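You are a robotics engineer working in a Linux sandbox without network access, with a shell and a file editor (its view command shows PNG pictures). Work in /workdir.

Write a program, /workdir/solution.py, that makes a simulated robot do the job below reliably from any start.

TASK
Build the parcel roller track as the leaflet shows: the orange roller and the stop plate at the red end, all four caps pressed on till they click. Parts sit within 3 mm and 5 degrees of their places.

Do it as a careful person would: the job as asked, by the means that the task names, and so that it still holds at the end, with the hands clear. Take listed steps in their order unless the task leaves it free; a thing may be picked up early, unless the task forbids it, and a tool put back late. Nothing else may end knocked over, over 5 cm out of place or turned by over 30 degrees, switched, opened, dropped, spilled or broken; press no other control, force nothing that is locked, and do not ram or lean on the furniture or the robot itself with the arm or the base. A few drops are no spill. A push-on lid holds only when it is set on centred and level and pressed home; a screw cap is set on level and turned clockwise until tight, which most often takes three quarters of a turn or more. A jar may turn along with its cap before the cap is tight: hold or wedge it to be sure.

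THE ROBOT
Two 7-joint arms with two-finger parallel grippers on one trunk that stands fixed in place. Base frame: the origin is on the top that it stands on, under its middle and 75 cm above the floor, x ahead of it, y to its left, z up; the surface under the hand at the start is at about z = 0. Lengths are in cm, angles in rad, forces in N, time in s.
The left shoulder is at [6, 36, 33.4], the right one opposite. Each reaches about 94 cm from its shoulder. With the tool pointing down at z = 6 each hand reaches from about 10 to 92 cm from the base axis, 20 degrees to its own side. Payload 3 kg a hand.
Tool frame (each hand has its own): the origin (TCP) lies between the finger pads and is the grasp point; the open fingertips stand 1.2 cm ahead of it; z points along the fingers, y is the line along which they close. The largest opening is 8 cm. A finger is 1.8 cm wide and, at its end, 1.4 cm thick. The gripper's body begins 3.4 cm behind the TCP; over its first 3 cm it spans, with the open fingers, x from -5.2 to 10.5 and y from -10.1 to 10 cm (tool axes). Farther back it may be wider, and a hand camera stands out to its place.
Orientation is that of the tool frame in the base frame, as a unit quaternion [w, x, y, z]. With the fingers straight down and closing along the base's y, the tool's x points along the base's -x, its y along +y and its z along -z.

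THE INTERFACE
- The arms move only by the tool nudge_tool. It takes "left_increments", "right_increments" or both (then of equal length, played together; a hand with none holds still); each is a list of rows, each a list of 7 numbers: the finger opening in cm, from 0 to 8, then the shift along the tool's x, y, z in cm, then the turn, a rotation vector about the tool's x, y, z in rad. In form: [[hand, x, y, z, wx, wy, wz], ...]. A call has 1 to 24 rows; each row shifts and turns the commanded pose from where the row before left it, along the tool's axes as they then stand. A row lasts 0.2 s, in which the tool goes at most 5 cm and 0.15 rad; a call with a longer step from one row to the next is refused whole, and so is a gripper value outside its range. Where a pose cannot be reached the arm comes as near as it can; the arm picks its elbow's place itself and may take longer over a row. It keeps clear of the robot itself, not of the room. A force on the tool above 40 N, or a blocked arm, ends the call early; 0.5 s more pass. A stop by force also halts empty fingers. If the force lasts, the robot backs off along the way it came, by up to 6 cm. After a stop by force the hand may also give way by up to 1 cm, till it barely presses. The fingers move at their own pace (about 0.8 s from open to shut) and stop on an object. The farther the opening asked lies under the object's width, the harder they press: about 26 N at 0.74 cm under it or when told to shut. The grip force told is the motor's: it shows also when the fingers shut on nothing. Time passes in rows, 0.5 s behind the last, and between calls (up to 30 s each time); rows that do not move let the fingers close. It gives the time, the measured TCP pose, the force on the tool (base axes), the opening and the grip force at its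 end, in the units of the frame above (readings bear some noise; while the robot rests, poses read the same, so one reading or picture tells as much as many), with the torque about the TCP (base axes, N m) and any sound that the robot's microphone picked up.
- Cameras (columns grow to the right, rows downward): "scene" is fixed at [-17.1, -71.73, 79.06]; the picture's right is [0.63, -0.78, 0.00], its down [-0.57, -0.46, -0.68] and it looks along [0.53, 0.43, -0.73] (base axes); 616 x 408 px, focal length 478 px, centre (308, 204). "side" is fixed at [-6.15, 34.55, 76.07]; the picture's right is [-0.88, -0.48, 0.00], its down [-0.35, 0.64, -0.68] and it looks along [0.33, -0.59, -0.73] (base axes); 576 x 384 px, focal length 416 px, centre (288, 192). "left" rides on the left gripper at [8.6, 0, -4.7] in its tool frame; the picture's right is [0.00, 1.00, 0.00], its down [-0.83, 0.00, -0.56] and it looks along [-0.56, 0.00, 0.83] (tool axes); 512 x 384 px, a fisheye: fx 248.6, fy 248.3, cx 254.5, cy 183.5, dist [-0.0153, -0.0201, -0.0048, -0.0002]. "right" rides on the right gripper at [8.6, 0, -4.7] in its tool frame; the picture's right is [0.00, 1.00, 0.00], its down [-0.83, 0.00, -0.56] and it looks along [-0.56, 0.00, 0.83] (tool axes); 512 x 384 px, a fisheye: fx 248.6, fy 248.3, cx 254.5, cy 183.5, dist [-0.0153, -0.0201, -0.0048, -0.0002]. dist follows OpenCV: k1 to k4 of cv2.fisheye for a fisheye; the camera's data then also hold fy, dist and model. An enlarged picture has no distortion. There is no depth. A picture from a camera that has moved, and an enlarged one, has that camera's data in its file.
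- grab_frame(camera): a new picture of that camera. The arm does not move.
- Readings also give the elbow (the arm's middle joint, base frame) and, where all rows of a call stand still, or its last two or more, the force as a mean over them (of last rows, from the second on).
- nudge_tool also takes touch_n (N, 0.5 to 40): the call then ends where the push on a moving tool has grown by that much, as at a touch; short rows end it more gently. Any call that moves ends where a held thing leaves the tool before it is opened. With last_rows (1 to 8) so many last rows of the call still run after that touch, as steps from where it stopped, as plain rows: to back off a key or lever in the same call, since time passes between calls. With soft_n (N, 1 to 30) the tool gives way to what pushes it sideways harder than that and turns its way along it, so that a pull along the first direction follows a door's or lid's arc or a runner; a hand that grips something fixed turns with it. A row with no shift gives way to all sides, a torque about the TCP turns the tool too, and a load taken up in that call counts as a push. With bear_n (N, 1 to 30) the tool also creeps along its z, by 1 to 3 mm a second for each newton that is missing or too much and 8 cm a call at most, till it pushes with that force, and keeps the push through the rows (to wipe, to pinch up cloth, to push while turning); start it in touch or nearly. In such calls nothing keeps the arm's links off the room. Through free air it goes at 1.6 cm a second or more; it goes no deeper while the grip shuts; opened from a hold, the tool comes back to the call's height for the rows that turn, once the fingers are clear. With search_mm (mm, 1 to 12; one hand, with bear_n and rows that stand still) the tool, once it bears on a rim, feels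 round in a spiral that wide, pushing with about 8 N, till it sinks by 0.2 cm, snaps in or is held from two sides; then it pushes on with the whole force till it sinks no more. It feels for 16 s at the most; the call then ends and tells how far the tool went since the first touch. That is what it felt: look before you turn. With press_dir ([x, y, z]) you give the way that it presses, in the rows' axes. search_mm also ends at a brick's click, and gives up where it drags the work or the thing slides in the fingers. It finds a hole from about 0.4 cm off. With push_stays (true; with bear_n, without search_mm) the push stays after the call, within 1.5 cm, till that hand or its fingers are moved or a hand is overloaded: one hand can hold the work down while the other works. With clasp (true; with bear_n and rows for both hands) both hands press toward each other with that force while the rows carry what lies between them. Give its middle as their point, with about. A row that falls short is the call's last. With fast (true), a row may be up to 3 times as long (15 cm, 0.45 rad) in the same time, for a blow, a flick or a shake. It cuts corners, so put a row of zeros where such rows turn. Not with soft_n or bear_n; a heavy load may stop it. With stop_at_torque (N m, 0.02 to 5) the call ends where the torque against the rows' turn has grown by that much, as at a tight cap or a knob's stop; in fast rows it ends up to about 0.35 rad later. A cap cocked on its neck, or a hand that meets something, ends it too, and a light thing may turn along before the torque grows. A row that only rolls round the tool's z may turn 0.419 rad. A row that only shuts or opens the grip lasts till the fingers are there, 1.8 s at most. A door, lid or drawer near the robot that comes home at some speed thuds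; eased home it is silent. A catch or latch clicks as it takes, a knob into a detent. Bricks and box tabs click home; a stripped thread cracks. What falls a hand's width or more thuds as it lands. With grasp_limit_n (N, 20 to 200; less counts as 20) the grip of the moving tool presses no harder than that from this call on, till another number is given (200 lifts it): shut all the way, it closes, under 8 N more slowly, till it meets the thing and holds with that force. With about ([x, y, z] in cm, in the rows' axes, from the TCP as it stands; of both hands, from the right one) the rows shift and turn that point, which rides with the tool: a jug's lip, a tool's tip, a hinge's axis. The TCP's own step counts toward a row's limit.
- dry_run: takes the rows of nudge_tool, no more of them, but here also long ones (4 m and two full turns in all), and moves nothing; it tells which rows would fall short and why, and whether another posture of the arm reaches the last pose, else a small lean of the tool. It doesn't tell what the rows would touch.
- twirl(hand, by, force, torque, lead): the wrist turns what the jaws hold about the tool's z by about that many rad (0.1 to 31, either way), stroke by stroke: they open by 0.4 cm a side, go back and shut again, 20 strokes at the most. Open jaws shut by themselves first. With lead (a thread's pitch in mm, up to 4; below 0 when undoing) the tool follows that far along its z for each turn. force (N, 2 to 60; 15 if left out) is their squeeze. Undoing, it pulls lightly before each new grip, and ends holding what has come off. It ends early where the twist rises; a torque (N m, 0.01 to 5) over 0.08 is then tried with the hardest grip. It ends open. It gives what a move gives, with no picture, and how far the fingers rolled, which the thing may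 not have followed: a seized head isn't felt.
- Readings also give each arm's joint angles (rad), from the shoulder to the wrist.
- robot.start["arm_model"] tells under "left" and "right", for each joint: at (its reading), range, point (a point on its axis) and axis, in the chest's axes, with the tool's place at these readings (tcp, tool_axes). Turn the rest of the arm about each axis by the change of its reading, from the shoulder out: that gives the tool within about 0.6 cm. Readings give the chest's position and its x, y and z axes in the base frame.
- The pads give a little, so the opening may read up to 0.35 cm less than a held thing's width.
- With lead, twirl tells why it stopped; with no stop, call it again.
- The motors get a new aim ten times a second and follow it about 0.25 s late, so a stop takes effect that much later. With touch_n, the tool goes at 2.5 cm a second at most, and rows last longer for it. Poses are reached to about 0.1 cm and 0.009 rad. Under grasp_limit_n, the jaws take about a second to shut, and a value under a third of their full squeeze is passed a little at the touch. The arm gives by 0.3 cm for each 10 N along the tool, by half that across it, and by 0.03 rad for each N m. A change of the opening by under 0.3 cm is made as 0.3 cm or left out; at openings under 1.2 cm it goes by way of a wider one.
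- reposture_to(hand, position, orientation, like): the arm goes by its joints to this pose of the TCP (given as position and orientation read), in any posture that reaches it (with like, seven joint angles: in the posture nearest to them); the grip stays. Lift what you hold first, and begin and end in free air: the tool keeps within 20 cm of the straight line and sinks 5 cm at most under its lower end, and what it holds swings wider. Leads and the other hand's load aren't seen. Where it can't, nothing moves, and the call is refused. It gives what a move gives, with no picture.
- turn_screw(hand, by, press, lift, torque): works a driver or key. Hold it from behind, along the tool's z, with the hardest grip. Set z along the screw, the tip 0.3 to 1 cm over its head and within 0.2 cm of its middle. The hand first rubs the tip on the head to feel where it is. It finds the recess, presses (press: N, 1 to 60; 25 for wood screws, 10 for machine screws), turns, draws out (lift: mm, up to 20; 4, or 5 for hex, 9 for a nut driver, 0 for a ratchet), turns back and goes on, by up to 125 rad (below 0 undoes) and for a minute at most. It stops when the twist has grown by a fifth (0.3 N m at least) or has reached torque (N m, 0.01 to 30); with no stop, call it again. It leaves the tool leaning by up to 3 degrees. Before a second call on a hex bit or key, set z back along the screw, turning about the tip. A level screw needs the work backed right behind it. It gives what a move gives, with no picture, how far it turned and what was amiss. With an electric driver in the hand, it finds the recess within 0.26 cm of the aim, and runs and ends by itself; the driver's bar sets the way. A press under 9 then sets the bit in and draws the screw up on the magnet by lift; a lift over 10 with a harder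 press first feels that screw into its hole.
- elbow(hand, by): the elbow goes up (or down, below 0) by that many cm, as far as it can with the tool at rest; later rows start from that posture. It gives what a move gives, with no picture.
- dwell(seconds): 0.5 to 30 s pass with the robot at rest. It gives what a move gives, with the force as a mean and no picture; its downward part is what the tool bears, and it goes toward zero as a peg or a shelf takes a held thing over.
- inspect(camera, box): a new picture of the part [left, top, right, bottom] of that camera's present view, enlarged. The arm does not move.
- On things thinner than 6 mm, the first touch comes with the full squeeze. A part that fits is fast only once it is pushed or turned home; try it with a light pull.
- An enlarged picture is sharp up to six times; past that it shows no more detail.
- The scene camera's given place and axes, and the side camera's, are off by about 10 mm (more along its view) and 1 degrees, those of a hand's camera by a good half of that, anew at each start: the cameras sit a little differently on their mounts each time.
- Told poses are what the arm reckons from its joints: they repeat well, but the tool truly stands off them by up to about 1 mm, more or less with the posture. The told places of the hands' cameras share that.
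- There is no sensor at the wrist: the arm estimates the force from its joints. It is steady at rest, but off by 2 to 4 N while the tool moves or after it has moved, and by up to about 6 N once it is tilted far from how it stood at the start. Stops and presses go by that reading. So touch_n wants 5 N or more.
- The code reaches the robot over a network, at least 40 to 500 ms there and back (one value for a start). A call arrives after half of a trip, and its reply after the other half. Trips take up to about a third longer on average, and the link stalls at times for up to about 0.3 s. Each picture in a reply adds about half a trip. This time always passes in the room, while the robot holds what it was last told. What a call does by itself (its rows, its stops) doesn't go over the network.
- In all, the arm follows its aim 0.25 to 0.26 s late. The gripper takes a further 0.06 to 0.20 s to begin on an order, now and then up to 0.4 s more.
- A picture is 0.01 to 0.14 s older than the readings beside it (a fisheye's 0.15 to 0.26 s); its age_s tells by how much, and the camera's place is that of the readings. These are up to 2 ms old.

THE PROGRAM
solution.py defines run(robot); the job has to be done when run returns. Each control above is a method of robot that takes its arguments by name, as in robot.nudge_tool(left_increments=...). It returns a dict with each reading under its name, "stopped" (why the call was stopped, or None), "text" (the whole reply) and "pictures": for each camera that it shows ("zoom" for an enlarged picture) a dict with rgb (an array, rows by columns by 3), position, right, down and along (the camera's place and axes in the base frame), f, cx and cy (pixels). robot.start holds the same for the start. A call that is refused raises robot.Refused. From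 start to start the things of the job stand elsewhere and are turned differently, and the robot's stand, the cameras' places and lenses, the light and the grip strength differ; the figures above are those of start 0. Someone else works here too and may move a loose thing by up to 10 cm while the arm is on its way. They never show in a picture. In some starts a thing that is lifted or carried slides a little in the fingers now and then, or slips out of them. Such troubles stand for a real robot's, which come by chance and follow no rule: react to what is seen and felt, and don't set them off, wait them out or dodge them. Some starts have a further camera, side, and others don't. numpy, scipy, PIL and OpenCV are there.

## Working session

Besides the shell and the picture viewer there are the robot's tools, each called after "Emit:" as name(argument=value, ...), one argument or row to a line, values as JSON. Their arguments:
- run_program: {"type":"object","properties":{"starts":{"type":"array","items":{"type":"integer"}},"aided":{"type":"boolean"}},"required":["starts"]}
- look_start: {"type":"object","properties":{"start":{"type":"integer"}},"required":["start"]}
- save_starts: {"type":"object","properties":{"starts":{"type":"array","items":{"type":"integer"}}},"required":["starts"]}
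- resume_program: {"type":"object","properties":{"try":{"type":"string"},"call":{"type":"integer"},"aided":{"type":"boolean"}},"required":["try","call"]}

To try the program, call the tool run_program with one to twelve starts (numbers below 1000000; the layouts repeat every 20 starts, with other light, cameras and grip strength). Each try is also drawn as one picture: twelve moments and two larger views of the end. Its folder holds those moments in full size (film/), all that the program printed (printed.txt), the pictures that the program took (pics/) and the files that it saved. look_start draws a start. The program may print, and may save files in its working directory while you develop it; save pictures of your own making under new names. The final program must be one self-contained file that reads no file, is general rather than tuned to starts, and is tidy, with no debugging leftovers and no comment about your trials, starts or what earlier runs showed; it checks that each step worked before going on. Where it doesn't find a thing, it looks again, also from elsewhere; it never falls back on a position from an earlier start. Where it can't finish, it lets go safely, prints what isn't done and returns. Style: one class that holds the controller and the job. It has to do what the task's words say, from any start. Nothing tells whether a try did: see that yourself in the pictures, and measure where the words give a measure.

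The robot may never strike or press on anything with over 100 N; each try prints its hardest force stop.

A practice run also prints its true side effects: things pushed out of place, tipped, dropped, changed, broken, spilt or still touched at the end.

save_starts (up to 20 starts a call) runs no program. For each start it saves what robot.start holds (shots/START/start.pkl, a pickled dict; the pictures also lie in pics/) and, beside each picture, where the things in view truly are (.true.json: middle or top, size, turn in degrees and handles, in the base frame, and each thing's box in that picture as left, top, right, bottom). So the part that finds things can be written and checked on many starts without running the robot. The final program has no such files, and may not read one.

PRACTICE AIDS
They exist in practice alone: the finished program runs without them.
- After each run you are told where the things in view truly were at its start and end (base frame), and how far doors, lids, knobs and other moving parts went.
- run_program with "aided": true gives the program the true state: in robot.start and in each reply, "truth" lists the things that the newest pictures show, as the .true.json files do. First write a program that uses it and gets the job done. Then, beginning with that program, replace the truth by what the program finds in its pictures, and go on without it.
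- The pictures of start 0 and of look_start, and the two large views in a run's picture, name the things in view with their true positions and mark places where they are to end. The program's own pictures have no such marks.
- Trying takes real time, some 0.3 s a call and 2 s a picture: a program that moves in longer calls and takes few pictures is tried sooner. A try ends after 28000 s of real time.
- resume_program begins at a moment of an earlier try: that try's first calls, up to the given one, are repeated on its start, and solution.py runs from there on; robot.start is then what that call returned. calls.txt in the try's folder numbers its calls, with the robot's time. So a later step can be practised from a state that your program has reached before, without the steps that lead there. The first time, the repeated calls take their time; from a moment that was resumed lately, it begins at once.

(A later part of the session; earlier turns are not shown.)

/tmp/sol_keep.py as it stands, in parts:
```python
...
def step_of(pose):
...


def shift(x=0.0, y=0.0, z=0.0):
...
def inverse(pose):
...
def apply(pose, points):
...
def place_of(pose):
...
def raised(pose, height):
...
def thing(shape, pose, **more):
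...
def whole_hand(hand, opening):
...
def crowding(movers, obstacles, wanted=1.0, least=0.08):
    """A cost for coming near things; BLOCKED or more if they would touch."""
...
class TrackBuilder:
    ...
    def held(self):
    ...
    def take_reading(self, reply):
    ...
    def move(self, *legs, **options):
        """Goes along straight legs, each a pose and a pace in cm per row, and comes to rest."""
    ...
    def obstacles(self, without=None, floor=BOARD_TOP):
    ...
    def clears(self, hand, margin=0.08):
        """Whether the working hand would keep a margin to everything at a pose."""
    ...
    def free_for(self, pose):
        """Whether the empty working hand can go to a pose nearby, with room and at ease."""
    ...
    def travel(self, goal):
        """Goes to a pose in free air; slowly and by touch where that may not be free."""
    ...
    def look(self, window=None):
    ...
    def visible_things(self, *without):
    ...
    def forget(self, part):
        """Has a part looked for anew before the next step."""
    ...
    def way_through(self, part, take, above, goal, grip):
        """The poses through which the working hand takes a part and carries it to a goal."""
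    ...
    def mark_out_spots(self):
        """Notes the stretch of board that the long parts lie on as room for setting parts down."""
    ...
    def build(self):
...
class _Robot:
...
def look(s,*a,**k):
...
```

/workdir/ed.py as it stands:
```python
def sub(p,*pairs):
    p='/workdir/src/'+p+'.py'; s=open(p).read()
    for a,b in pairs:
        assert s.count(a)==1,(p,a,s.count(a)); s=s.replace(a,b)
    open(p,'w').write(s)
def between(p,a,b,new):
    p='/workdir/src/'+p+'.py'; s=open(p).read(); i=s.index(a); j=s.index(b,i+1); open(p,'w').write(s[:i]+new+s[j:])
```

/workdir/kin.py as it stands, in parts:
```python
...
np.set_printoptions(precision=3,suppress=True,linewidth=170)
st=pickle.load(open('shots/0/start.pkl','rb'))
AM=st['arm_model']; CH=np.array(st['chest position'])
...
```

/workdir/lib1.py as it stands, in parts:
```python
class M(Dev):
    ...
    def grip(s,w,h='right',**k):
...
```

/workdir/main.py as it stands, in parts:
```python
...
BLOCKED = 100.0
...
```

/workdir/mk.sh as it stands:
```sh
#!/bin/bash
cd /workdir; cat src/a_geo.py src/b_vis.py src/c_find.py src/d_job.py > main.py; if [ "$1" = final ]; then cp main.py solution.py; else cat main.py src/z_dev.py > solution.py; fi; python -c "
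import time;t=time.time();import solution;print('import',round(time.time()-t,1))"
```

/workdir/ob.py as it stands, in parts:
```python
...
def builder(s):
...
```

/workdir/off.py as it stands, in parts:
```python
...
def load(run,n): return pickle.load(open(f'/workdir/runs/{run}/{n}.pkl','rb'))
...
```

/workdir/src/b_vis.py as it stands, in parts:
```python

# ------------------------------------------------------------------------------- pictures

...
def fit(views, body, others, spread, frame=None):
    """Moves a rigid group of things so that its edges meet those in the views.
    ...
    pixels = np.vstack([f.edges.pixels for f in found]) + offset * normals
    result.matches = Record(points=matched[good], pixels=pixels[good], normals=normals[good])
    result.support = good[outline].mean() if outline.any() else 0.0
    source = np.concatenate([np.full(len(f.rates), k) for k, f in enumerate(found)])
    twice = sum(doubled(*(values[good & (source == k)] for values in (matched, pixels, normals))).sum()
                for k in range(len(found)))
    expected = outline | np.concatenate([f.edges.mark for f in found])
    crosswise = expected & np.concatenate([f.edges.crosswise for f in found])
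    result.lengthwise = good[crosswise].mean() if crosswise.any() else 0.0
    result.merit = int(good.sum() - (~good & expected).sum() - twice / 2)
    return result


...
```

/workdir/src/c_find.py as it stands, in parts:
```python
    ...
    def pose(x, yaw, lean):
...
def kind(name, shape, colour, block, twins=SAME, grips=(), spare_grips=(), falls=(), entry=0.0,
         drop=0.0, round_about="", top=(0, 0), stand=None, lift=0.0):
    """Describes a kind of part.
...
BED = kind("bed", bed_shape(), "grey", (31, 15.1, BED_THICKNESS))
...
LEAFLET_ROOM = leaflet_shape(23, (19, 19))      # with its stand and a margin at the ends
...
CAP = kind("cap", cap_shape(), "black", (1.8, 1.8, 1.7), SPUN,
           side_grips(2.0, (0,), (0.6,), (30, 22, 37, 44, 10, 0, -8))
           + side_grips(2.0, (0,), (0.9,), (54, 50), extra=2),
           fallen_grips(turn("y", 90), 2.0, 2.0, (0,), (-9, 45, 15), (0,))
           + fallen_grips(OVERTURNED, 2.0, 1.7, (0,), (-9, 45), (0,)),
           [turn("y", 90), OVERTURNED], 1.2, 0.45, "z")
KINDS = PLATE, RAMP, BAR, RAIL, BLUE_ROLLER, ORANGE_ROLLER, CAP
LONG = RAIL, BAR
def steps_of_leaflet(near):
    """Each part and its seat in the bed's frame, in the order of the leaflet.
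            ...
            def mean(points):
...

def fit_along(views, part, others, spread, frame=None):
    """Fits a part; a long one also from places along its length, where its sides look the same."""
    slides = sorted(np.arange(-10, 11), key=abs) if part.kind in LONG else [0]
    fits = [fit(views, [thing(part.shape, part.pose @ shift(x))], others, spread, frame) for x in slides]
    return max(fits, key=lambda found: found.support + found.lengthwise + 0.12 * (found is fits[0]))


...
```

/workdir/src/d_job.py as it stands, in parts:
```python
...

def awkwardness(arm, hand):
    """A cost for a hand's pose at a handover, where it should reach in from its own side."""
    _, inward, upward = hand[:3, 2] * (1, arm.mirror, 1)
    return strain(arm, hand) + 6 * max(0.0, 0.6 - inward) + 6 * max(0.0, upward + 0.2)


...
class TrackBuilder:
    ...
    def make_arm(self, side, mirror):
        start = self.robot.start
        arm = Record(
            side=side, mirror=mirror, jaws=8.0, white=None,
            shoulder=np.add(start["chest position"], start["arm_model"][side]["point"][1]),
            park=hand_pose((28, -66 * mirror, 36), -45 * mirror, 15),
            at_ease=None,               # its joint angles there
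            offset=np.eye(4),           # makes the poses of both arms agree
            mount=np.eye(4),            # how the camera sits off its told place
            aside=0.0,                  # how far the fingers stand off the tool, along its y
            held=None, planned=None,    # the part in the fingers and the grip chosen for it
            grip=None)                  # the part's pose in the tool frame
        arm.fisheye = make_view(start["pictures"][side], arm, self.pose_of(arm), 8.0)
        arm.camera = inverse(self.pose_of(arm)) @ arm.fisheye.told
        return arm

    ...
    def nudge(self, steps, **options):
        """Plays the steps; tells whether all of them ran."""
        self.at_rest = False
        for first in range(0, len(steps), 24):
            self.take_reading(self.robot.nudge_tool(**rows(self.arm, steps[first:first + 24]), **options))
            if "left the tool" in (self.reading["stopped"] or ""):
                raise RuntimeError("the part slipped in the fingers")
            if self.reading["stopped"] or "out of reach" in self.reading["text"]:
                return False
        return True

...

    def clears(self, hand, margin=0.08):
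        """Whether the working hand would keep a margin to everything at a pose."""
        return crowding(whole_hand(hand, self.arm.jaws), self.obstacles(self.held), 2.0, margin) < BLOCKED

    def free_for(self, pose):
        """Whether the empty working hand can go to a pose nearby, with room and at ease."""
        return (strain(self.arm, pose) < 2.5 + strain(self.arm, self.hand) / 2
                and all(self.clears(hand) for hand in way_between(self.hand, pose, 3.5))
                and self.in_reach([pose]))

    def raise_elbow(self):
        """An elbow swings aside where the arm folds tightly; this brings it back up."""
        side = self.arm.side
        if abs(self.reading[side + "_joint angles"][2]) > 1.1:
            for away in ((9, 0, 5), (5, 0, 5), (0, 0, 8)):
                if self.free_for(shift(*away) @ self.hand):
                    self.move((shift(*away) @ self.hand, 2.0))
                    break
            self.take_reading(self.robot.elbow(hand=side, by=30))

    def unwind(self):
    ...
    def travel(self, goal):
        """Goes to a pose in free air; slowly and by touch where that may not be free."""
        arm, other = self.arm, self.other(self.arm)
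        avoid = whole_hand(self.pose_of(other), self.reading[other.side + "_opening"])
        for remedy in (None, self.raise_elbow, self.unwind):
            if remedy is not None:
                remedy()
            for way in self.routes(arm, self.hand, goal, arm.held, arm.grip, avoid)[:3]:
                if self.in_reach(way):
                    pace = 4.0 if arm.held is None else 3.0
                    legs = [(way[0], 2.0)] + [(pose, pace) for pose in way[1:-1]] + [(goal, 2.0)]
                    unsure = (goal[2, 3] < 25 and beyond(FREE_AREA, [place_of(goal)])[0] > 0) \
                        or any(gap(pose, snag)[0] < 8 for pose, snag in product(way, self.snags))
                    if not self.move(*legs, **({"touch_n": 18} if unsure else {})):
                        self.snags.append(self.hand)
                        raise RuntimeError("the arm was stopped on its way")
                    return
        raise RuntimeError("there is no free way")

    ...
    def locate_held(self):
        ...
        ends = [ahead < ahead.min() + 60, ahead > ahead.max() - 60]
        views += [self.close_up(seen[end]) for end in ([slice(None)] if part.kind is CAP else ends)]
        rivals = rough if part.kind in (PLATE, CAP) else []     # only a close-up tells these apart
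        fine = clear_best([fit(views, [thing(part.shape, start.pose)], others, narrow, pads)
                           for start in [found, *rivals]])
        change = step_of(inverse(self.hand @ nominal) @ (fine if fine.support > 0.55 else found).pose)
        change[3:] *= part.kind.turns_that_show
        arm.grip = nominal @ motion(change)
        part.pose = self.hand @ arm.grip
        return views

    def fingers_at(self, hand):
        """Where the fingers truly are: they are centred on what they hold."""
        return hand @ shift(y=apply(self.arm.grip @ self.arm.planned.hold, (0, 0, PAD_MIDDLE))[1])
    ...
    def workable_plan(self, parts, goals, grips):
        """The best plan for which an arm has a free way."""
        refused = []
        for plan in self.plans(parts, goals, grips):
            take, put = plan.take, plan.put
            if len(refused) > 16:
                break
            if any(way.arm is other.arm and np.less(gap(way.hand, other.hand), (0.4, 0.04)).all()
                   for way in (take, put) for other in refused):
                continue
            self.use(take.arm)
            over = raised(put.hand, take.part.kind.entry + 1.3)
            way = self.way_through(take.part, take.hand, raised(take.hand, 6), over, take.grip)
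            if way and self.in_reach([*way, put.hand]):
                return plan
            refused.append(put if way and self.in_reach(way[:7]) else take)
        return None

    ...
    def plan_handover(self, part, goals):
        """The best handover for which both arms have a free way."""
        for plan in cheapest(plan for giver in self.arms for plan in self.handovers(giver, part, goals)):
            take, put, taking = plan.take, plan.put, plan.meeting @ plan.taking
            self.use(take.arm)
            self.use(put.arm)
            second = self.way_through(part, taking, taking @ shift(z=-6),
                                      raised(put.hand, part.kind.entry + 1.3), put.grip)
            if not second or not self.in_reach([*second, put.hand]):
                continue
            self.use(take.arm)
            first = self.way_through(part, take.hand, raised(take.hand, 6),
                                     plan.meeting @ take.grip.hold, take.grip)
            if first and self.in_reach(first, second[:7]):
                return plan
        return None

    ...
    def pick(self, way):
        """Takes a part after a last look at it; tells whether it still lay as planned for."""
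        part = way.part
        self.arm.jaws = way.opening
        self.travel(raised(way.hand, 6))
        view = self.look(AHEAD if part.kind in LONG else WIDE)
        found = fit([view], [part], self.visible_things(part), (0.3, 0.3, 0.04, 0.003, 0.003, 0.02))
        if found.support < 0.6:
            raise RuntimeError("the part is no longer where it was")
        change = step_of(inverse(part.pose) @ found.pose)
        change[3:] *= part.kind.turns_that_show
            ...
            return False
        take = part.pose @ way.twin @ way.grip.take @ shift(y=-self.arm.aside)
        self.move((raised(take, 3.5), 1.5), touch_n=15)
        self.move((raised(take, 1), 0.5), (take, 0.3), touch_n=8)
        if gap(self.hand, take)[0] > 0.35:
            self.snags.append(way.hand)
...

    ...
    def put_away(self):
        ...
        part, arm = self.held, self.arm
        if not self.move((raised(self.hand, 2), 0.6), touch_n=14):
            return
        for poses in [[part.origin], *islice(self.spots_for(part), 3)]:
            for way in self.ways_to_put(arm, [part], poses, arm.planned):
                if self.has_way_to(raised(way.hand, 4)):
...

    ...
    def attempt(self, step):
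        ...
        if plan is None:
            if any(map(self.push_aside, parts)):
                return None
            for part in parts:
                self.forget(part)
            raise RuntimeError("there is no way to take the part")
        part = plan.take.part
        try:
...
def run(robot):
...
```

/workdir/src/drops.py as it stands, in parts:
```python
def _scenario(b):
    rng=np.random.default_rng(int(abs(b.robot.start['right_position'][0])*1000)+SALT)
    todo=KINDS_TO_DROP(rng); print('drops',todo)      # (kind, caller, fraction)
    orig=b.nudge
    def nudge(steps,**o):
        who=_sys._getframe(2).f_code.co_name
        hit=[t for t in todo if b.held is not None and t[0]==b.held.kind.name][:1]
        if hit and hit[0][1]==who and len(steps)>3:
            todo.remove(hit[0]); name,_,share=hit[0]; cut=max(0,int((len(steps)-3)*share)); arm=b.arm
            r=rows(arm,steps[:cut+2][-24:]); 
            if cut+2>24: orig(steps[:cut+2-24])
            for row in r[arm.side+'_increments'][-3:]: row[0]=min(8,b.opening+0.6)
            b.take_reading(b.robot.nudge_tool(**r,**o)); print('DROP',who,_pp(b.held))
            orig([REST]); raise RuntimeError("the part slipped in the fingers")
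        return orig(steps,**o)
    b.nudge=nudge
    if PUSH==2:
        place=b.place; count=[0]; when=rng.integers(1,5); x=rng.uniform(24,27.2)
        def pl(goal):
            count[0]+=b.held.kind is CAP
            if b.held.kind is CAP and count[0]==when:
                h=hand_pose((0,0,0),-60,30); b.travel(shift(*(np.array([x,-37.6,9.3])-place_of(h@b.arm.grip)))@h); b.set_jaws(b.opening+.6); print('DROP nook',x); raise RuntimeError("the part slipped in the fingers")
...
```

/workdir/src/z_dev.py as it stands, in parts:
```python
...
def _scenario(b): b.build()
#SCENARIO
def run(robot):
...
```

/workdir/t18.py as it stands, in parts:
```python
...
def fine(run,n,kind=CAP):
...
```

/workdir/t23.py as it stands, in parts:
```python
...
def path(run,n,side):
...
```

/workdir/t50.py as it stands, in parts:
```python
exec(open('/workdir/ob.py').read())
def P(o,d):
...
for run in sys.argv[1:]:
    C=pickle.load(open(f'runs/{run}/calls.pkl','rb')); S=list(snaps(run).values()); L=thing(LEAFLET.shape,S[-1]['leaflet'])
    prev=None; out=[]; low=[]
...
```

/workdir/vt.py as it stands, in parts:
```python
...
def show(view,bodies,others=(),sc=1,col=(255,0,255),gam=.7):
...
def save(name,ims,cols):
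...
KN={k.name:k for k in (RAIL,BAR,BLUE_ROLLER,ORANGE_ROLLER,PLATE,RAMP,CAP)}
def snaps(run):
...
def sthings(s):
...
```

```bash
cd /workdir && python - <<'E'
from ed import *
sub('b_vis',('''    result.lengthwise = good[crosswise].mean() if crosswise.any() else 0.0
''','''    result.lengthwise = np.r_[good[crosswise], [0.6] * 3].mean()        # middling if none is in view
'''))
sub('c_find',('''    """Fits a part; a long one also from places along its length, where its sides look the same."""
    slides = sorted(np.arange(-10, 11), key=abs) if part.kind in LONG else [0]
    fits = [fit(views, [thing(part.shape, part.pose @ shift(x))], others, spread, frame) for x in slides]
''','''    """Fits a part also from other places along its length, where its sides look the same."""
    reach = int(0.35 * part.kind.block[0])
    fits = [fit(views, [thing(part.shape, part.pose @ shift(x))], others, spread)
            for x in sorted(range(-reach, reach + 1), key=abs)]
'''),('def fit_along(views, part, others, spread, frame=None):','def fit_along(views, part, others, spread):'))
sub('d_job',('''        found = fit([view], [part], self.visible_things(part), (0.3, 0.3, 0.04, 0.003, 0.003, 0.02))
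        if found.support < 0.6:
''','''        found = fit_along([view], part, self.visible_things(part), (0.3, 0.3, 0.04, 0.003, 0.003, 0.02))
        if found.support < 0.6 or (part.kind in LONG and found.lengthwise < 0.52):
'''),('''        part.pose = self.hand @ arm.grip
        return views
''','''        part.pose = self.hand @ arm.grip
        if part.kind in LONG and max(found.lengthwise, fine.lengthwise) < 0.4:
            raise RuntimeError("the part is held at the wrong place along its length")
        return views
'''),
('''    def clears(self, hand, margin=0.08):
        """Whether the working hand would keep a margin to everything at a pose."""
        return crowding(whole_hand(hand, self.arm.jaws), self.obstacles(self.held), 2.0, margin) < BLOCKED
''','''    def clears(self, hand, margin=0.08):
        """Whether the working hand and its load would keep a margin to everything at a pose."""
        movers = whole_hand(hand, self.arm.jaws)
        if self.held is not None:
            movers.append(thing(self.held.shape, hand @ self.arm.grip))
        return crowding(movers, self.obstacles(self.held), 2.0, margin) < BLOCKED
'''),
('''"""Whether the empty working hand can go to a pose nearby''','''"""Whether the working hand can go straight to a pose nearby'''),
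('''    def raise_elbow(self):
        """An elbow swings aside where the arm folds tightly; this brings it back up."""
        side = self.arm.side
        if abs(self.reading[side + "_joint angles"][2]) > 1.1:
            for away in ((9, 0, 5), (5, 0, 5), (0, 0, 8)):
                if self.free_for(shift(*away) @ self.hand):
                    self.move((shift(*away) @ self.hand, 2.0))
                    break
            self.take_reading(self.robot.elbow(hand=side, by=30))
''','''    def unfold(self):
        """Takes the hand away from the shoulder and brings the elbow up."""
        for away in ((9, 0, 5), (5, 0, 5), (0, 0, 8), (8, 0, 2), (4, 4, 1), (4, -4, 1)):
            if self.free_for(shift(*away) @ self.hand):
                self.move((shift(*away) @ self.hand, 2.0), touch_n=20)
                break
        self.take_reading(self.robot.elbow(hand=self.arm.side, by=30))

    def raise_elbow(self):
        """An elbow swings aside where the arm folds tightly; this brings it back up."""
        if abs(self.reading[self.arm.side + "_joint angles"][2]) > 1.1:
            self.unfold()
'''),
('''        for remedy in (None, self.raise_elbow, self.unwind):''','''        for remedy in (None, self.unfold, self.unfold, self.unwind):'''),
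('''        if not self.move((raised(self.hand, 2), 0.6), touch_n=14):
            return
''','''        if not self.move((raised(self.hand, 2), 0.6), touch_n=14):
            return
        self.raise_elbow()
'''))
E
./mk.sh; cat > t55.py <<'E'
exec(open('/workdir/fl.py').read())
from multiprocessing import Pool
def job(run):
    S=snaps(run); L=list(S.values()); out=[]; rng=np.random.default_rng(int(run[-2:]))
    for i,s in enumerate(L):
        if s['why']!='pick': continue
        T=sthings(s); h=s['hand']; P=min([t for t in T[1:] if t.state=='loose'],key=lambda t:np.linalg.norm((place_of(t.pose)-place_of(h))[:2]) if t.kind not in LONG else abs(apply(inverse(t.pose),place_of(h))[1])+max(0,abs(apply(inverse(t.pose),place_of(h))[0])-5))
        if P.kind is CAP: continue
        b=builder(s); V=[sv(s)]; sp=(0.3,0.3,0.04,0.003,0.003,0.02)
        O=[t for t in T if t is not P]+b.stands+[b.leaflet]; r=[]
        for d in (0,rng.uniform(1,.33*P.kind.block[0])*rng.choice((-1,1))):
            f=fit_along(V,thing(P.shape,P.pose@shift(d),kind=P.kind),O,sp); r.append((f.support,f.lengthwise,(inverse(P.pose)@f.pose)[0,3],d))
        out.append((run,s['n'],s['why'],P.kind.name,np.array(r)))
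    return out
runs=[os.path.basename(r) for r in sorted(glob.glob('runs/043_*')+glob.glob('runs/042_*'))]
R=[x for o in Pool(2).map(job,runs) for x in o]
print(len(R))
for x in R:
    if np.abs(x[4][:,2]).max()>.6 or (x[3] in('rail','guide bar') and x[4][:,1].min()<.7): print(x[0][4:],*x[1:4],*x[4][:,:4].round(2))
E
time OMP_NUM_THREADS=1 OPENBLAS_NUM_THREADS=1 python t55.py
```

```text
import 1.0
181
start47 400 pick guide bar [0.   0.3  0.01 0.  ] [0.   0.3  0.02 6.15]
start57 370 pick guide bar [ 1.    0.96 -4.31  0.  ] [ 1.    0.96 -4.33  5.64]
start57 381 pick guide bar [ 1.    0.92 -4.14  0.  ] [ 1.    0.92 -4.16 -6.44]
start57 524 pick guide bar [ 0.84  0.7  -0.09  0.  ] [ 0.84  0.7  -0.08 -3.12]
start62 361 pick guide bar [ 0.    0.36 -0.1   0.  ] [ 0.    0.36 -0.1  -2.  ]
real	1m39.956s
user	3m13.637s
sys	0m1.629s
```

```bash
cd /workdir && cat > mkr.py <<'E'
"""mkr.py RUN CALL : dev build that takes over the state of that run at that call (hands empty or holding)."""
exec(open('/workdir/ob.py').read())
import subprocess
run,call=sys.argv[1],int(sys.argv[2]); S=snaps(run); L=[s for n,s in S.items() if n<=call]; s=L[-1]
C=pickle.load(open(f'runs/{run}/calls.pkl','rb'))
ease=next(o for n,k,o in C if n=='nudge_tool' and not isinstance(o,str) and abs(o['left_position'][1]-66)<1)
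arms={d:[(x['mount'].tolist(),[y for y in S.values() if y['side']==d][-1]['offset'].tolist(),list(map(float,x['white'])),list(map(float,ease[d+'_joint angles']))) for x in L if x['side']==d][-1] for d in('left','right')}
left=[x for x in S.values() if x['side']=='left']
st=dict(bed=s['bed'].tolist(),leaflet=s['leaflet'].tolist(),stands=[(k,p.tolist()) for k,p in s['stands']],parts=[(k,p.tolist(),t) for k,p,t in s['parts']],arms=arms,
  first=[(k,p.tolist()) for k,p,t in next(x for x in S.values() if len(x['parts'])>10)['parts']],fish={d:pickle.load(open('shots/0/start.pkl','rb'))['pictures'][d].keys() and 0 for d in('left','right')})
code='''
ST=%r
def _scenario(b):
    A=np.array; KN={k.name:k for k in KINDS}
    def set_up():
        b.bed=thing(BED.shape,A(ST['bed'])); b.leaflet=thing(LEAFLET_ROOM,A(ST['leaflet'])); b.steps=steps_of_leaflet(-1)
        b.stands=[thing(KN[k].stand,A(p)) for k,p in ST['stands']]
        b.parts=[thing(KN[k].shape,A(p),kind=KN[k]) for k,p in ST['first']]; b.mark_out_spots()
        b.parts=[thing(KN[k].shape,A(p),kind=KN[k],stray=False,state=t) for k,p,t in ST['parts'] if t!='held' and not(t=='loose' and p[2][3]>5)]
        for p in b.parts:
            if p.state=='placed': min([t for t in b.steps if t.kind is p.kind],key=lambda t:np.linalg.norm(place_of(b.bed.pose@t.seat)-place_of(p.pose))).part=p
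        for arm in b.arms:
            m,o,w,e=ST['arms'][arm.side]; arm.mount,arm.offset,arm.white,arm.at_ease=A(m),A(o),A(w),e
        b.right.jaws=b.opening; b.in_doubt=True
    b.set_up=set_up; b.build()
_R0=_Robot.__init__
def _init(s,r):
    _R0(s,r); s.start=dict(r.start); s.start['pictures']={d:r.grab_frame(camera=d)['pictures'][d] for d in('left','right')}
    s.start.setdefault('arm_model',%r)
_Robot.__init__=_init
'''%(st,{d:{'point':[list(map(float,p)) for p in C[0][2]['arm_model'][d]['point']]} for d in('left','right')})
subprocess.run('./mk.sh',shell=True); t=open('solution.py').read().replace('#SCENARIO',code); open('solution.py','w').write(t)
E
python mkr.py 043_start57 539; python -c "import solution"
```

```text
import 0.7
```

Emit:
resume_program(
  try="043_start57",
  call=539,
)

```text
start 57: the program ran to its end; ended at 1925 s after 533 calls; force stops 0; side effects: track guide1 is still touched; picture: runs/045_start57/film.png
truly, at the start (base frame, cm): slotted rail middle [29.8, -4.0, 2.0], turned 0.0 degrees; yellow guide bar middle [29.8, 6.4, 1.7], turned 0.0 degrees; slotted rail middle [29.8, 1.2, 2.0], turned 0.0 degrees; yellow guide bar middle [31.8, 13.5, 1.7], turned 12.0 degrees; blue roller middle [22.4, -45.6, 2.1], turned -90.0 degrees; blue roller middle [22.4, -58.6, 2.1], turned -90.0 degrees; blue roller middle [37.2, -45.6, 2.1], turned -90.0 degrees; blue roller middle [37.2, -52.1, 2.1], turned -90.0 degrees; orange brake roller middle [22.4, -52.1, 2.1], turned -90.0 degrees; red stop plate middle [40.3, -13.5, 3.9], turned 0.0 degrees; green ramp middle [39.2, -33.0, 2.2], turned 0.0 degrees; push cap middle [34.8, -10.0, 1.5], turned -90.0 degrees; push cap middle [36.6, -16.3, 1.5], turned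 66.0 degrees; push cap middle [34.8, -32.5, 1.5], turned -90.0 degrees; push cap middle [33.8, -38.1, 1.5], turned -144.0 degrees; track leaflet middle [55.2, -24.0, 13.3], turned -90.0 degrees
truly, at the end (base frame, cm): slotted rail middle [17.9, -24.1, 2.8], turned -90.0 degrees; yellow guide bar middle [19.4, 2.6, 1.7], turned -180.0 degrees; slotted rail middle [29.7, -24.1, 2.8], turned -90.0 degrees; yellow guide bar middle [17.6, -27.5, 6.9], turned 86.0 degrees; blue roller middle [24.0, -15.5, 3.3], turned -90.0 degrees; blue roller middle [23.7, -24.1, 3.3], turned -90.0 degrees; blue roller middle [23.9, -19.8, 3.3], turned -90.0 degrees; blue roller middle [23.8, -28.4, 3.3], turned -90.0 degrees; orange brake roller middle [23.9, -32.7, 3.3], turned -90.0 degrees; red stop plate middle [23.8, -35.7, 4.5], turned -90.0 degrees; green ramp middle [23.8, -11.4, 3.0], turned -90.0 degrees; push cap middle [34.9, -10.0, 1.5], turned -90.0 degrees; push cap middle [36.7, -16.3, 1.5], turned 66.0 degrees; push cap middle [35.0, -32.5, 1.5], turned -90.0 degrees; push cap middle [34.0, -38.1, 1.5], turned -144.0 degrees; washcloth middle [23.0, -79.8, 2.2], its own corners [[21.9, -84.6, 0.3], [29.1, -75.8, 0.3], [19.6, -77.7, 3.9], [13.7, -86.8, 0.3]], 28% lying open
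done 9 /15 pick #46 the hand met something on its way down 0.77/219; locate_held #301 the part is held at the wrong place alon; attempt #421 there is no way to take the part; do_step #528 a guide bar could not be put in its place 0.; pped: a guide bar could not be put in its place;
```

```bash
cd /workdir && grep -vE '^  #' runs/045_start57/log.txt | cut -c1-200 | uniq | head -70; grep -E '^  #' runs/045_start57/log.txt | grep -v dry | head -12 | cut -c1-160; grep -E '^  #' runs/045_start57/log.txt | grep -v dry | tail -5 | cut -c1-200
```

```text
locate_track 0.74/197 0.74/199 0.67/188 [23.60 -23.98 1.35] y-90.1 t0.2 
find_fallen guide bar True guide bar[17.35 -27.89 7.20] y87.2 t29.8 (21.4s)
survey missing [] open 6 (23.2s)
workable_plan left guide bar[17.35 -27.89 7.20] y87.2 t29.8 cost 15.5 take[17.09 -24.49 7.57][74 27 -33] put[17.87 -20.69 6.17][90 24 0] hold[3.32 0.00 0.87][0 24 0] (3.2s)
!! pick #46 the hand met something on its way down 0.77/219 0.88/125 0.77/219 0.87/109 0.78/214 0.86/90
forget attempt guide bar[17.45 -28.16 7.23] y87.2 t30.0 0.86/90 
guide bar: the hand met something on its way down
locate_track 0.72/172 0.72/178 0.68/183 [23.62 -23.96 1.35] y-89.9 t0.2 
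find_fallen guide bar True guide bar[17.46 -27.86 7.24] y-93.3 t31.4 (14.0s)
survey missing [] open 6 (16.0s)
workable_plan NONE 
plan_handover NONE 
workable_plan NONE 
plan_handover NONE 
forget push_aside guide bar[29.73 6.55 1.67] y-0.0 t0.0 0.64/117 
push_aside True (5.9s)
locate_track 0.78/209 0.77/203 0.71/203 [23.65 -23.98 1.35] y-90.1 t0.2 
find_fallen guide bar True guide bar[26.23 6.43 1.67] y-179.6 t1.9 (13.1s)
survey missing [] open 6 (14.5s)
workable_plan NONE 
plan_handover NONE 
workable_plan NONE 
plan_handover NONE 
push_aside False 
forget push_aside guide bar[26.23 6.43 1.67] y-179.6 t1.9 0.63/111 
push_aside True (6.0s)
locate_track 0.79/216 0.79/215 0.68/198 [23.61 -23.95 1.35] y-89.9 t0.2 
find_fallen guide bar True guide bar[22.73 6.42 1.69] y-179.5 t1.7 (14.2s)
survey missing [] open 6 (15.6s)
workable_plan NONE 
plan_handover NONE 
workable_plan NONE 
plan_handover NONE 
push_aside False 
forget push_aside guide bar[22.73 6.42 1.69] y-179.5 t1.7 0.61/103 
push_aside True (6.9s)
locate_track 0.80/221 0.79/217 0.75/239 [23.64 -23.98 1.35] y-90.0 t0.2 
find_fallen guide bar True guide bar[19.06 6.49 1.69] y179.7 t1.7 (12.7s)
survey missing [] open 6 (14.2s)
workable_plan NONE 
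plan_handover NONE 
workable_plan NONE 
plan_handover NONE 
push_aside False 
forget push_aside guide bar[19.06 6.49 1.69] y179.7 t1.7 0.56/86 
push_aside True (6.3s)
locate_track 0.78/211 0.79/213 0.75/241 [23.67 -23.98 1.35] y-89.9 t0.2 
find_fallen guide bar True guide bar[15.62 6.61 1.68] y-0.8 t2.0 (12.0s)
survey missing [] open 6 (13.4s)
workable_plan NONE 
plan_handover NONE 
workable_plan NONE 
plan_handover NONE 
push_aside False 
forget push_aside guide bar[15.62 6.61 1.68] y-0.8 t2.0 0.56/87 
push_aside True (6.0s)
locate_track 0.79/218 0.79/213 0.71/207 [23.66 -23.98 1.36] y-89.9 t0.2 
find_fallen guide bar True guide bar[12.12 6.64 1.58] y179.2 t2.6 (12.6s)
survey missing [] open 6 (14.0s)
workable_plan NONE 
plan_handover NONE 
workable_plan NONE 
plan_handover NONE 
plan_handover right guide bar[12.12 6.64 1.58] y179.2 t2.6 cost 17.8 take[25.63 6.48 2.74][-2 28 -2] put[33.10 2.68 2.55][0 29 0] hold[13.55 0.00 0.66][0 30 0] meet[43.73 -6.77 22.66][-30 30 0] [29.10
pick True   
locate_held 1.00/164 1.00/164 1.00/294 guide bar[12.10 6.82 7.94] y-1.0 t2.7 slid[-0.00 0.09 -0.08][-0.0 -0.1 0.1] 
!! locate_held #301 the part is held at the wrong place along its length 1.00/149 1.00/147 1.00/145 0.99/264
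workable_plan NONE 
plan_handover NONE 
workable_plan NONE 
  #8 726s R[25.27 -24.56 15.15][68 38 -35] F[3 -1 -1] op2.55 J[2.0 -0.5 -1.0 3.0 -1.0 1.5 0.4] 
  #9 728s R[25.25 -24.56 15.20][68 38 -34] F[3 -2 -2] op2.55 J[1.5 -0.3 -0.5 3.0 -0.9 1.3 0.3] right hand out of reach, approached as far as the arm can: row 1
  #11 733s R[35.93 -52.05 26.05][-0 34 0] F[2 0 -2] op2.55 J[0.8 -0.5 -1.1 2.4 -0.5 1.6 0.0] 
  #15 737s R[35.96 -23.97 25.92][-0 34 -0] F[3 0 -1] op2.55 J[1.1 -0.3 -0.8 2.5 -0.0 1.4 0.4] 
  #19 742s R[36.04 4.01 25.95][0 34 0] F[3 -0 0] op2.55 J[1.4 0.2 -0.7 2.0 0.5 1.5 0.5] 
  #24 762s R[27.73 -26.72 16.11][-0 34 -0] F[3 -1 0] op8.00 J[1.1 -0.4 -0.8 2.8 -0.1 1.1 0.4] 
  #29 767s R[12.19 -19.21 16.12][80 34 0] F[2 -2 -0] op8.00 J[1.6 -0.5 -0.4 3.0 -0.2 1.2 0.1] 
  #34 773s R[26.05 -33.64 16.09][0 34 -0] F[4 1 0] op8.00 J[0.8 -0.5 -0.9 2.9 -0.3 1.2 0.4] 
  #38 787s R[27.88 -65.95 36.04][-45 15 -0] F[3 1 -1] op8.00 J[0.3 -0.8 -1.0 2.3 -0.5 1.6 0.4] 
  #41 796s L[30.16 18.57 24.46][-128 22 -17] F[-0 1 1] op2.49 J[1.1 -0.5 -0.3 2.7 -0.4 1.3 -1.1] 
  #42 802s L[17.21 -24.54 13.75][74 28 -33] F[-0 -1 2] op2.49 J[1.4 0.4 -0.1 2.1 -1.8 0.3 -1.8] 
  #45 806s L[17.18 -24.74 11.18][74 27 -33] F[-1 -2 4] op2.49 J[1.4 0.5 -0.1 2.1 -1.8 0.3 -1.7] 
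  #469 1804s R[27.84 -66.03 35.99][-45 15 0] F[3 -2 1] op8.00 J[0.3 -0.9 -1.0 2.3 -0.6 1.7 0.4] 
  #525 1863s L[30.75 20.42 23.93][-125 24 -8] F[1 2 2] op3.60 J[1.4 -0.6 -0.6 2.8 -0.7 1.3 -0.9] 
  #526 1882s L[18.31 -21.15 12.84][79 31 -17] F[0 -0 4] op3.60 J[1.4 0.4 -0.2 2.0 -2.2 -0.1 -1.3] 
  #530 1906s L[31.32 24.39 25.01][-111 23 -8] F[0 0 2] op3.60 J[1.3 -0.8 -0.7 2.8 -0.7 1.4 -0.7] 
  #531 1925s L[27.90 65.97 36.21][45 15 -0] F[-1 -1 3] op3.60 J[0.3 -0.8 -1.0 2.3 -0.6 1.6 0.4] 
```

View /workdir/runs/045_start57/film.png

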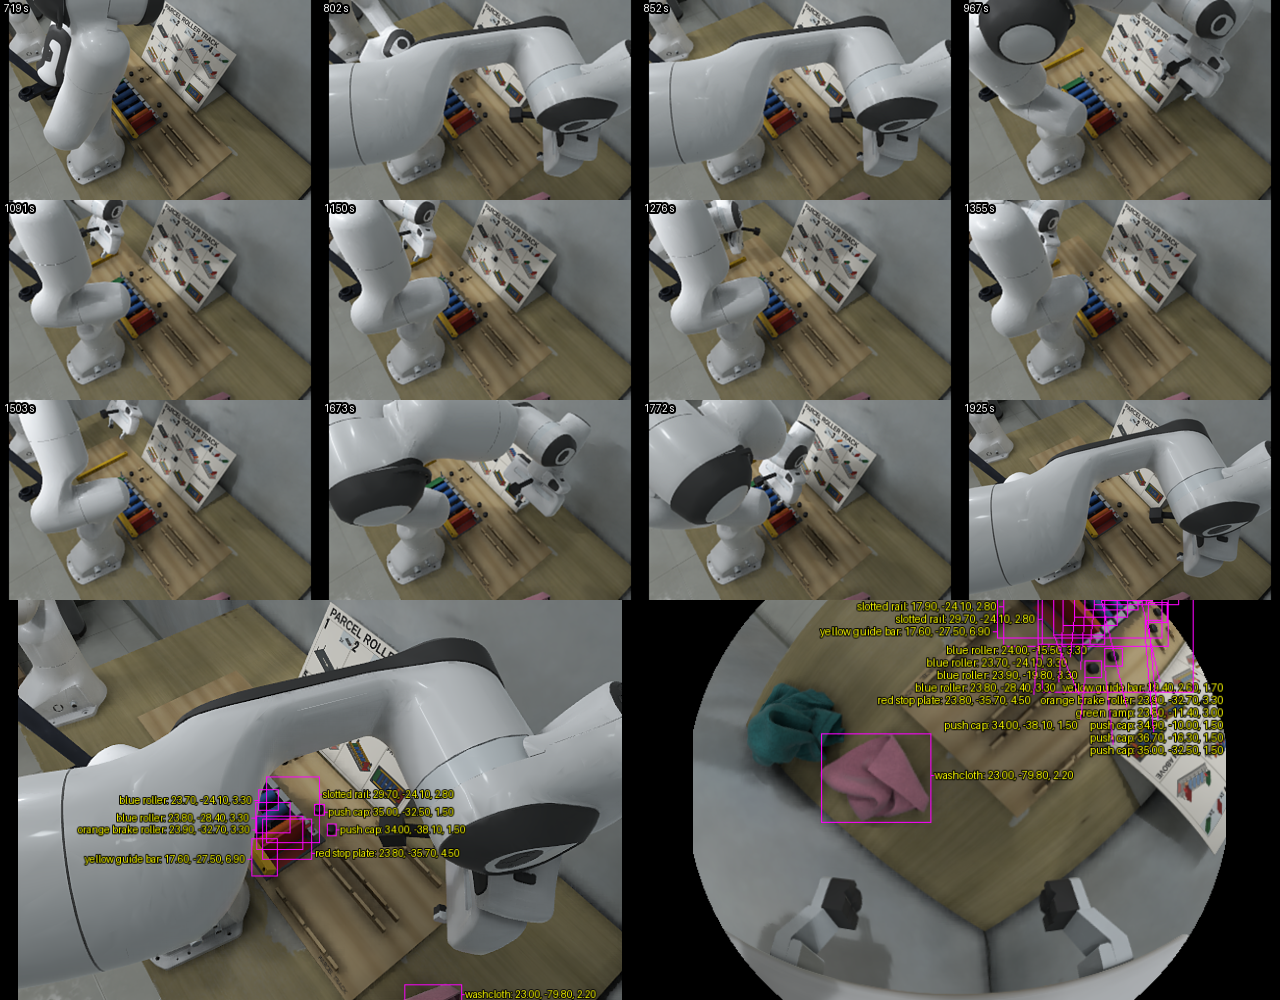

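```bash
cd /workdir && awk '/^plan_handover right/{f=1} f' runs/045_start57/log.txt | grep -v ' dry' | cut -c1-230 | uniq | head -30;  awk '/^plan_handover right/{f=1} f' runs/045_start57/log.txt | grep -vE '^  #|NONE' | cut -c1-200 | tail -22
```

```text
plan_handover right guide bar[12.12 6.64 1.58] y179.2 t2.6 cost 17.8 take[25.63 6.48 2.74][-2 28 -2] put[33.10 2.68 2.55][0 29 0] hold[13.55 0.00 0.66][0 30 0] meet[43.73 -6.77 22.66][-30 30 0] [29.10 1.67 22.86][150 29 0] (2.4s)
  #272 1368s R[25.38 6.45 8.69][-2 28 -2] F[3 2 0] op2.46 J[1.4 0.4 -0.4 2.3 0.7 0.9 0.5] 
  #275 1372s R[25.68 6.52 6.23][-2 28 -2] F[3 0 1] op2.46 J[1.4 0.4 -0.4 2.3 0.7 0.9 0.5] 
  #276 1375s R[25.58 6.54 2.70][-2 28 -2] F[1 1 0] op2.46 J[1.4 0.5 -0.3 2.2 0.8 0.8 0.4] 
  #277 1376s R[25.58 6.54 2.71][-2 28 -2] F[1 1 0] op1.39 J[1.4 0.5 -0.3 2.2 0.8 0.8 0.4] 
  #278 1378s R[25.55 6.52 5.22][-2 27 -2] F[2 0 1] op1.39 J[1.4 0.5 -0.3 2.3 0.8 0.9 0.5] 
pick True   
  #279 1380s R[25.61 6.49 9.22][-2 28 -2] F[2 0 -2] op1.39 J[1.4 0.4 -0.4 2.3 0.7 0.9 0.5] 
locate_held 1.00/164 1.00/164 1.00/294 guide bar[12.10 6.82 7.94] y-1.0 t2.7 slid[-0.00 0.09 -0.08][-0.0 -0.1 0.1] 
  #285 1386s R[43.70 -6.83 22.67][-30 30 0] F[3 1 -0] op1.39 J[1.1 0.1 -0.6 2.2 0.5 1.2 0.7] 
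  #287 1392s L[27.30 25.87 30.89][-118 24 0] F[-2 0 2] op3.19 J[1.0 -1.0 -0.2 2.9 -0.6 1.4 -1.0] 
  #288 1396s L[26.75 3.10 28.13][150 29 -0] F[1 -1 3] op3.19 J[1.5 -0.6 -0.5 2.9 -1.0 0.6 -1.9] 
  #289 1399s L[29.10 1.70 22.74][150 29 0] F[-0 -0 4] op3.19 J[1.4 -0.4 -0.5 2.8 -1.2 0.4 -1.7] 
  #290 1400s L[29.08 1.68 22.74][150 29 0] F[-1 -1 4] op1.39 J[1.4 -0.4 -0.5 2.8 -1.2 0.4 -1.7] 
  #291 1402s R[43.72 -6.81 22.67][-30 30 0] F[3 1 -0] op3.19 J[1.1 0.1 -0.6 2.2 0.5 1.2 0.7] 
  #292 1404s R[46.28 -8.35 27.84][-30 30 0] F[5 2 -2] op3.19 J[1.1 0.1 -0.6 2.1 0.5 1.3 0.7] 
  #294 1408s R[28.23 -66.05 35.90][-45 15 -0] F[3 -1 -1] op3.19 J[0.4 -0.9 -1.0 2.3 -0.6 1.7 0.5] 
  #296 1414s L[32.02 2.37 14.60][-59 29 0] F[1 1 1] op1.39 J[1.3 0.2 -0.4 2.3 0.0 1.1 -0.1] 
  #297 1418s L[33.22 2.64 6.58][0 29 0] F[2 1 4] op1.39 J[1.2 0.4 -0.4 2.3 0.6 0.9 0.3] 
!! locate_held #301 the part is held at the wrong place along its length 1.00/149 1.00/147 1.00/145 0.99/264
  #302 1422s L[33.08 2.91 4.06][-0 30 -0] F[0 1 2] op1.39 J[1.2 0.5 -0.4 2.3 0.7 0.9 0.2] 
  #303 1423s L[33.12 2.83 4.02][0 30 -0] F[-0 0 2] op1.39 J[1.2 0.5 -0.4 2.3 0.7 0.9 0.2] 
  #304 1424s L[33.14 2.83 4.08][0 30 0] F[0 1 3] op1.39 J[1.2 0.5 -0.4 2.3 0.7 0.9 0.2] 
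  #305 1426s L[33.14 2.81 2.51][-0 30 -0] F[0 1 4] op1.39 J[1.2 0.5 -0.4 2.3 0.7 0.9 0.2] stopped in row 9 (left hand): TOUCH
  #306 1427s L[33.14 2.81 2.50][-0 30 -0] F[0 1 4] op2.90 J[1.2 0.5 -0.4 2.3 0.7 0.9 0.2] 
  #307 1430s L[33.13 2.84 7.50][-0 30 -0] F[1 2 1] op2.90 J[1.2 0.4 -0.4 2.3 0.6 1.0 0.3] 
workable_plan NONE 
plan_handover NONE 
workable_plan NONE 
plan_handover NONE 
push_aside False 
forget push_aside guide bar[22.76 2.82 1.67] y-179.6 t1.8 0.59/99 
push_aside True (7.3s)
locate_track 0.78/208 0.77/200 0.79/260 [23.74 -23.98 1.36] y-89.8 t0.2 
find_fallen guide bar True guide bar[19.27 2.70 1.66] y0.3 t1.8 (12.5s)
survey missing [] open 6 (13.8s)
push_aside False 
push_aside False (3.3s)
forget attempt guide bar[17.46 -27.86 7.24] y-93.3 t31.4 0.51/60 
forget attempt guide bar[19.27 2.70 1.66] y0.3 t1.8 0.51/60 
!! attempt #421 there is no way to take the part 
guide bar: there is no way to take the part
locate_track 0.70/153 0.69/151 0.69/195 [23.75 -23.97 1.35] y-89.9 t0.2 
find_fallen guide bar True guide bar[17.64 -27.29 6.93] y-93.8 t114.2 (12.5s)
find_fallen guide bar True guide bar[19.28 2.70 1.69] y-179.6 t1.6 (12.6s)
survey missing [] open 6 (26.4s)
plan_handover left guide bar[17.64 -27.29 6.93] y-93.8 t114.2 cost 11.6 take[17.71 -21.10 7.03][79 31 -17] put[17.87 -20.63 6.14][90 36 0] hold[-6.13 0.92 -0.00][-155 0 90] meet[30.92 3.46 28.79][163 
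pick False 0.95/210 0.94/202 0.93/206 0.93/188 0.88/199 0.93/178 0.87/193 0.93/170 0.88/196 0.92/161 0.88/199 0.92/141 0.88/192 0.91/131 0.88/188 0.90/123 0.84/172 0.90/109 0.82/165 0.89/101 0.83/155 
!! do_step #528 a guide bar could not be put in its place 0.90/123 0.84/172 0.90/109 0.82/165 0.89/101 0.83/155
Stopped: a guide bar could not be put in its place
Not done: guide bar, guide bar, cap, cap, cap, cap
cpu 516 real 3379
```

```bash
cd /workdir && cat > t56.py <<'E'
exec(open('/workdir/fl.py').read())
run='045_start57'
S=pickle.load(open(f'/workdir/runs/{run}/snap.pkl','rb')); F=sorted((f for f in glob.glob(f'/workdir/runs/{run}/pics/*.png')),key=lambda f:int(os.path.basename(f).split('_')[0]))
print(len(S),len(F),[os.path.basename(f) for f in F[:6]])
for s,f in zip(S[::-1],F[::-1]): s['file']=f
ims=[]; V=[]
for s in S:
    if 297<s['n']<303:
        v=sv(s); T=sthings(s); P=[t for t in T if t.state=='held'][0]; V.append(v)
        f=fit([v],[P],[t for t in T if t is not P],(.75,.18,.75,.003,.15,.018),P.pose); print(s['n'],s['why'],f.support,f.lengthwise,step_of(inverse(P.pose)@f.pose))
        ims.append(show(v,[P],T,1))
save('a',ims,3)
E
python t56.py; grep -E '^find_fallen guide' runs/045_start57/log.txt | tail -7 | cut -c1-80
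```

```text
78 80 ['589_left.png', '590_right.png', '603_right.png', '607_right.png', '611_right.png', '617_zoom.png']
299 locate_held 1.0 0.3 [-0.005 -0.165  0.322  0.    -0.014 -0.   ]
300 close_up 1.0 0.3 [ 0.002 -0.144  0.182  0.    -0.     0.001]
301 close_up 1.0 0.6 [-0.01  -0.156  0.423  0.    -0.022  0.   ]
find_fallen guide bar True guide bar[15.62 6.61 1.68] y-0.8 t2.0 (12.0s)
find_fallen guide bar True guide bar[12.12 6.64 1.58] y179.2 t2.6 (12.6s)
find_fallen guide bar True guide bar[26.24 2.87 1.68] y-0.1 t2.3 (12.4s)
find_fallen guide bar True guide bar[22.76 2.82 1.67] y-179.6 t1.8 (12.6s)
find_fallen guide bar True guide bar[19.27 2.70 1.66] y0.3 t1.8 (12.5s)
find_fallen guide bar True guide bar[17.64 -27.29 6.93] y-93.8 t114.2 (12.5s)
find_fallen guide bar True guide bar[19.28 2.70 1.69] y-179.6 t1.6 (12.6s)
```

View /workdir/v/a.png

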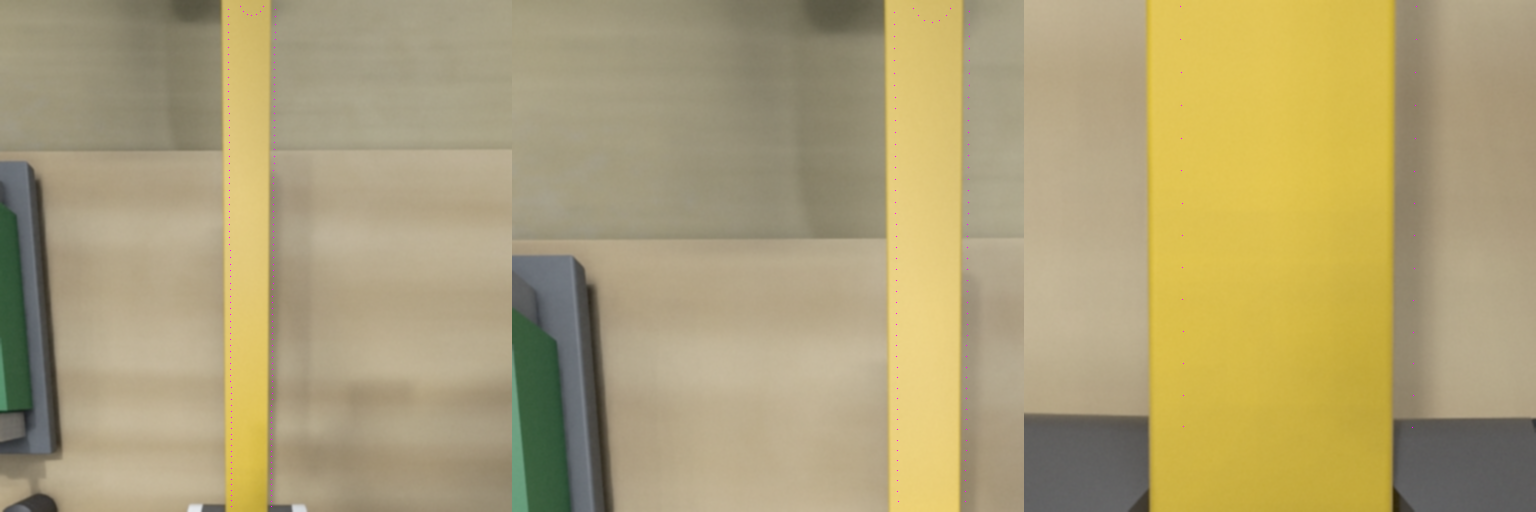

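```bash
cd /workdir && python - <<'E'
from ed import *
sub('d_job',('max(found.lengthwise, fine.lengthwise) < 0.4:','max(found.lengthwise, fine.lengthwise) < 0.25:'),
('''def awkwardness(arm, hand):''','''def run_in(way, hand, distance):
    """Where a hand is at a distance before a grip; it comes down along the faces that it takes."""
    across = (way.part.pose @ way.twin @ way.grip.hold)[:3, 1]
    return shift(*distance * (UP - across[2] * across)) @ hand


def awkwardness(arm, hand):'''),
('''            way = self.way_through(take.part, take.hand, raised(take.hand, 6), over, take.grip)''',
 '''            way = self.way_through(take.part, take.hand, run_in(take, take.hand, 6), over, take.grip)'''),
('''            first = self.way_through(part, take.hand, raised(take.hand, 6),''','''            first = self.way_through(part, take.hand, run_in(take, take.hand, 6),'''),
('''        self.travel(raised(way.hand, 6))
        view = self.look(AHEAD''','''        self.travel(run_in(way, way.hand, 6))
        view = self.look(AHEAD'''),
('''        self.move((raised(take, 3.5), 1.5), touch_n=15)
        self.move((raised(take, 1), 0.5), (take, 0.3), touch_n=8)
''','''        self.move((run_in(way, take, 3.5), 1.5), touch_n=15)
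        self.move((run_in(way, take, 1), 0.5), (take, 0.3), touch_n=8)
'''),
('''            if any(map(self.push_aside, parts)):
                return None
            for part in parts:
                self.forget(part)
''','''            if any(map(self.push_aside, strays or parts)):
                return None
            for part in strays or parts:
                self.forget(part)
'''))
E
python mkr.py 043_start57 539; python -c "import solution"
```

```text
import 0.7
```

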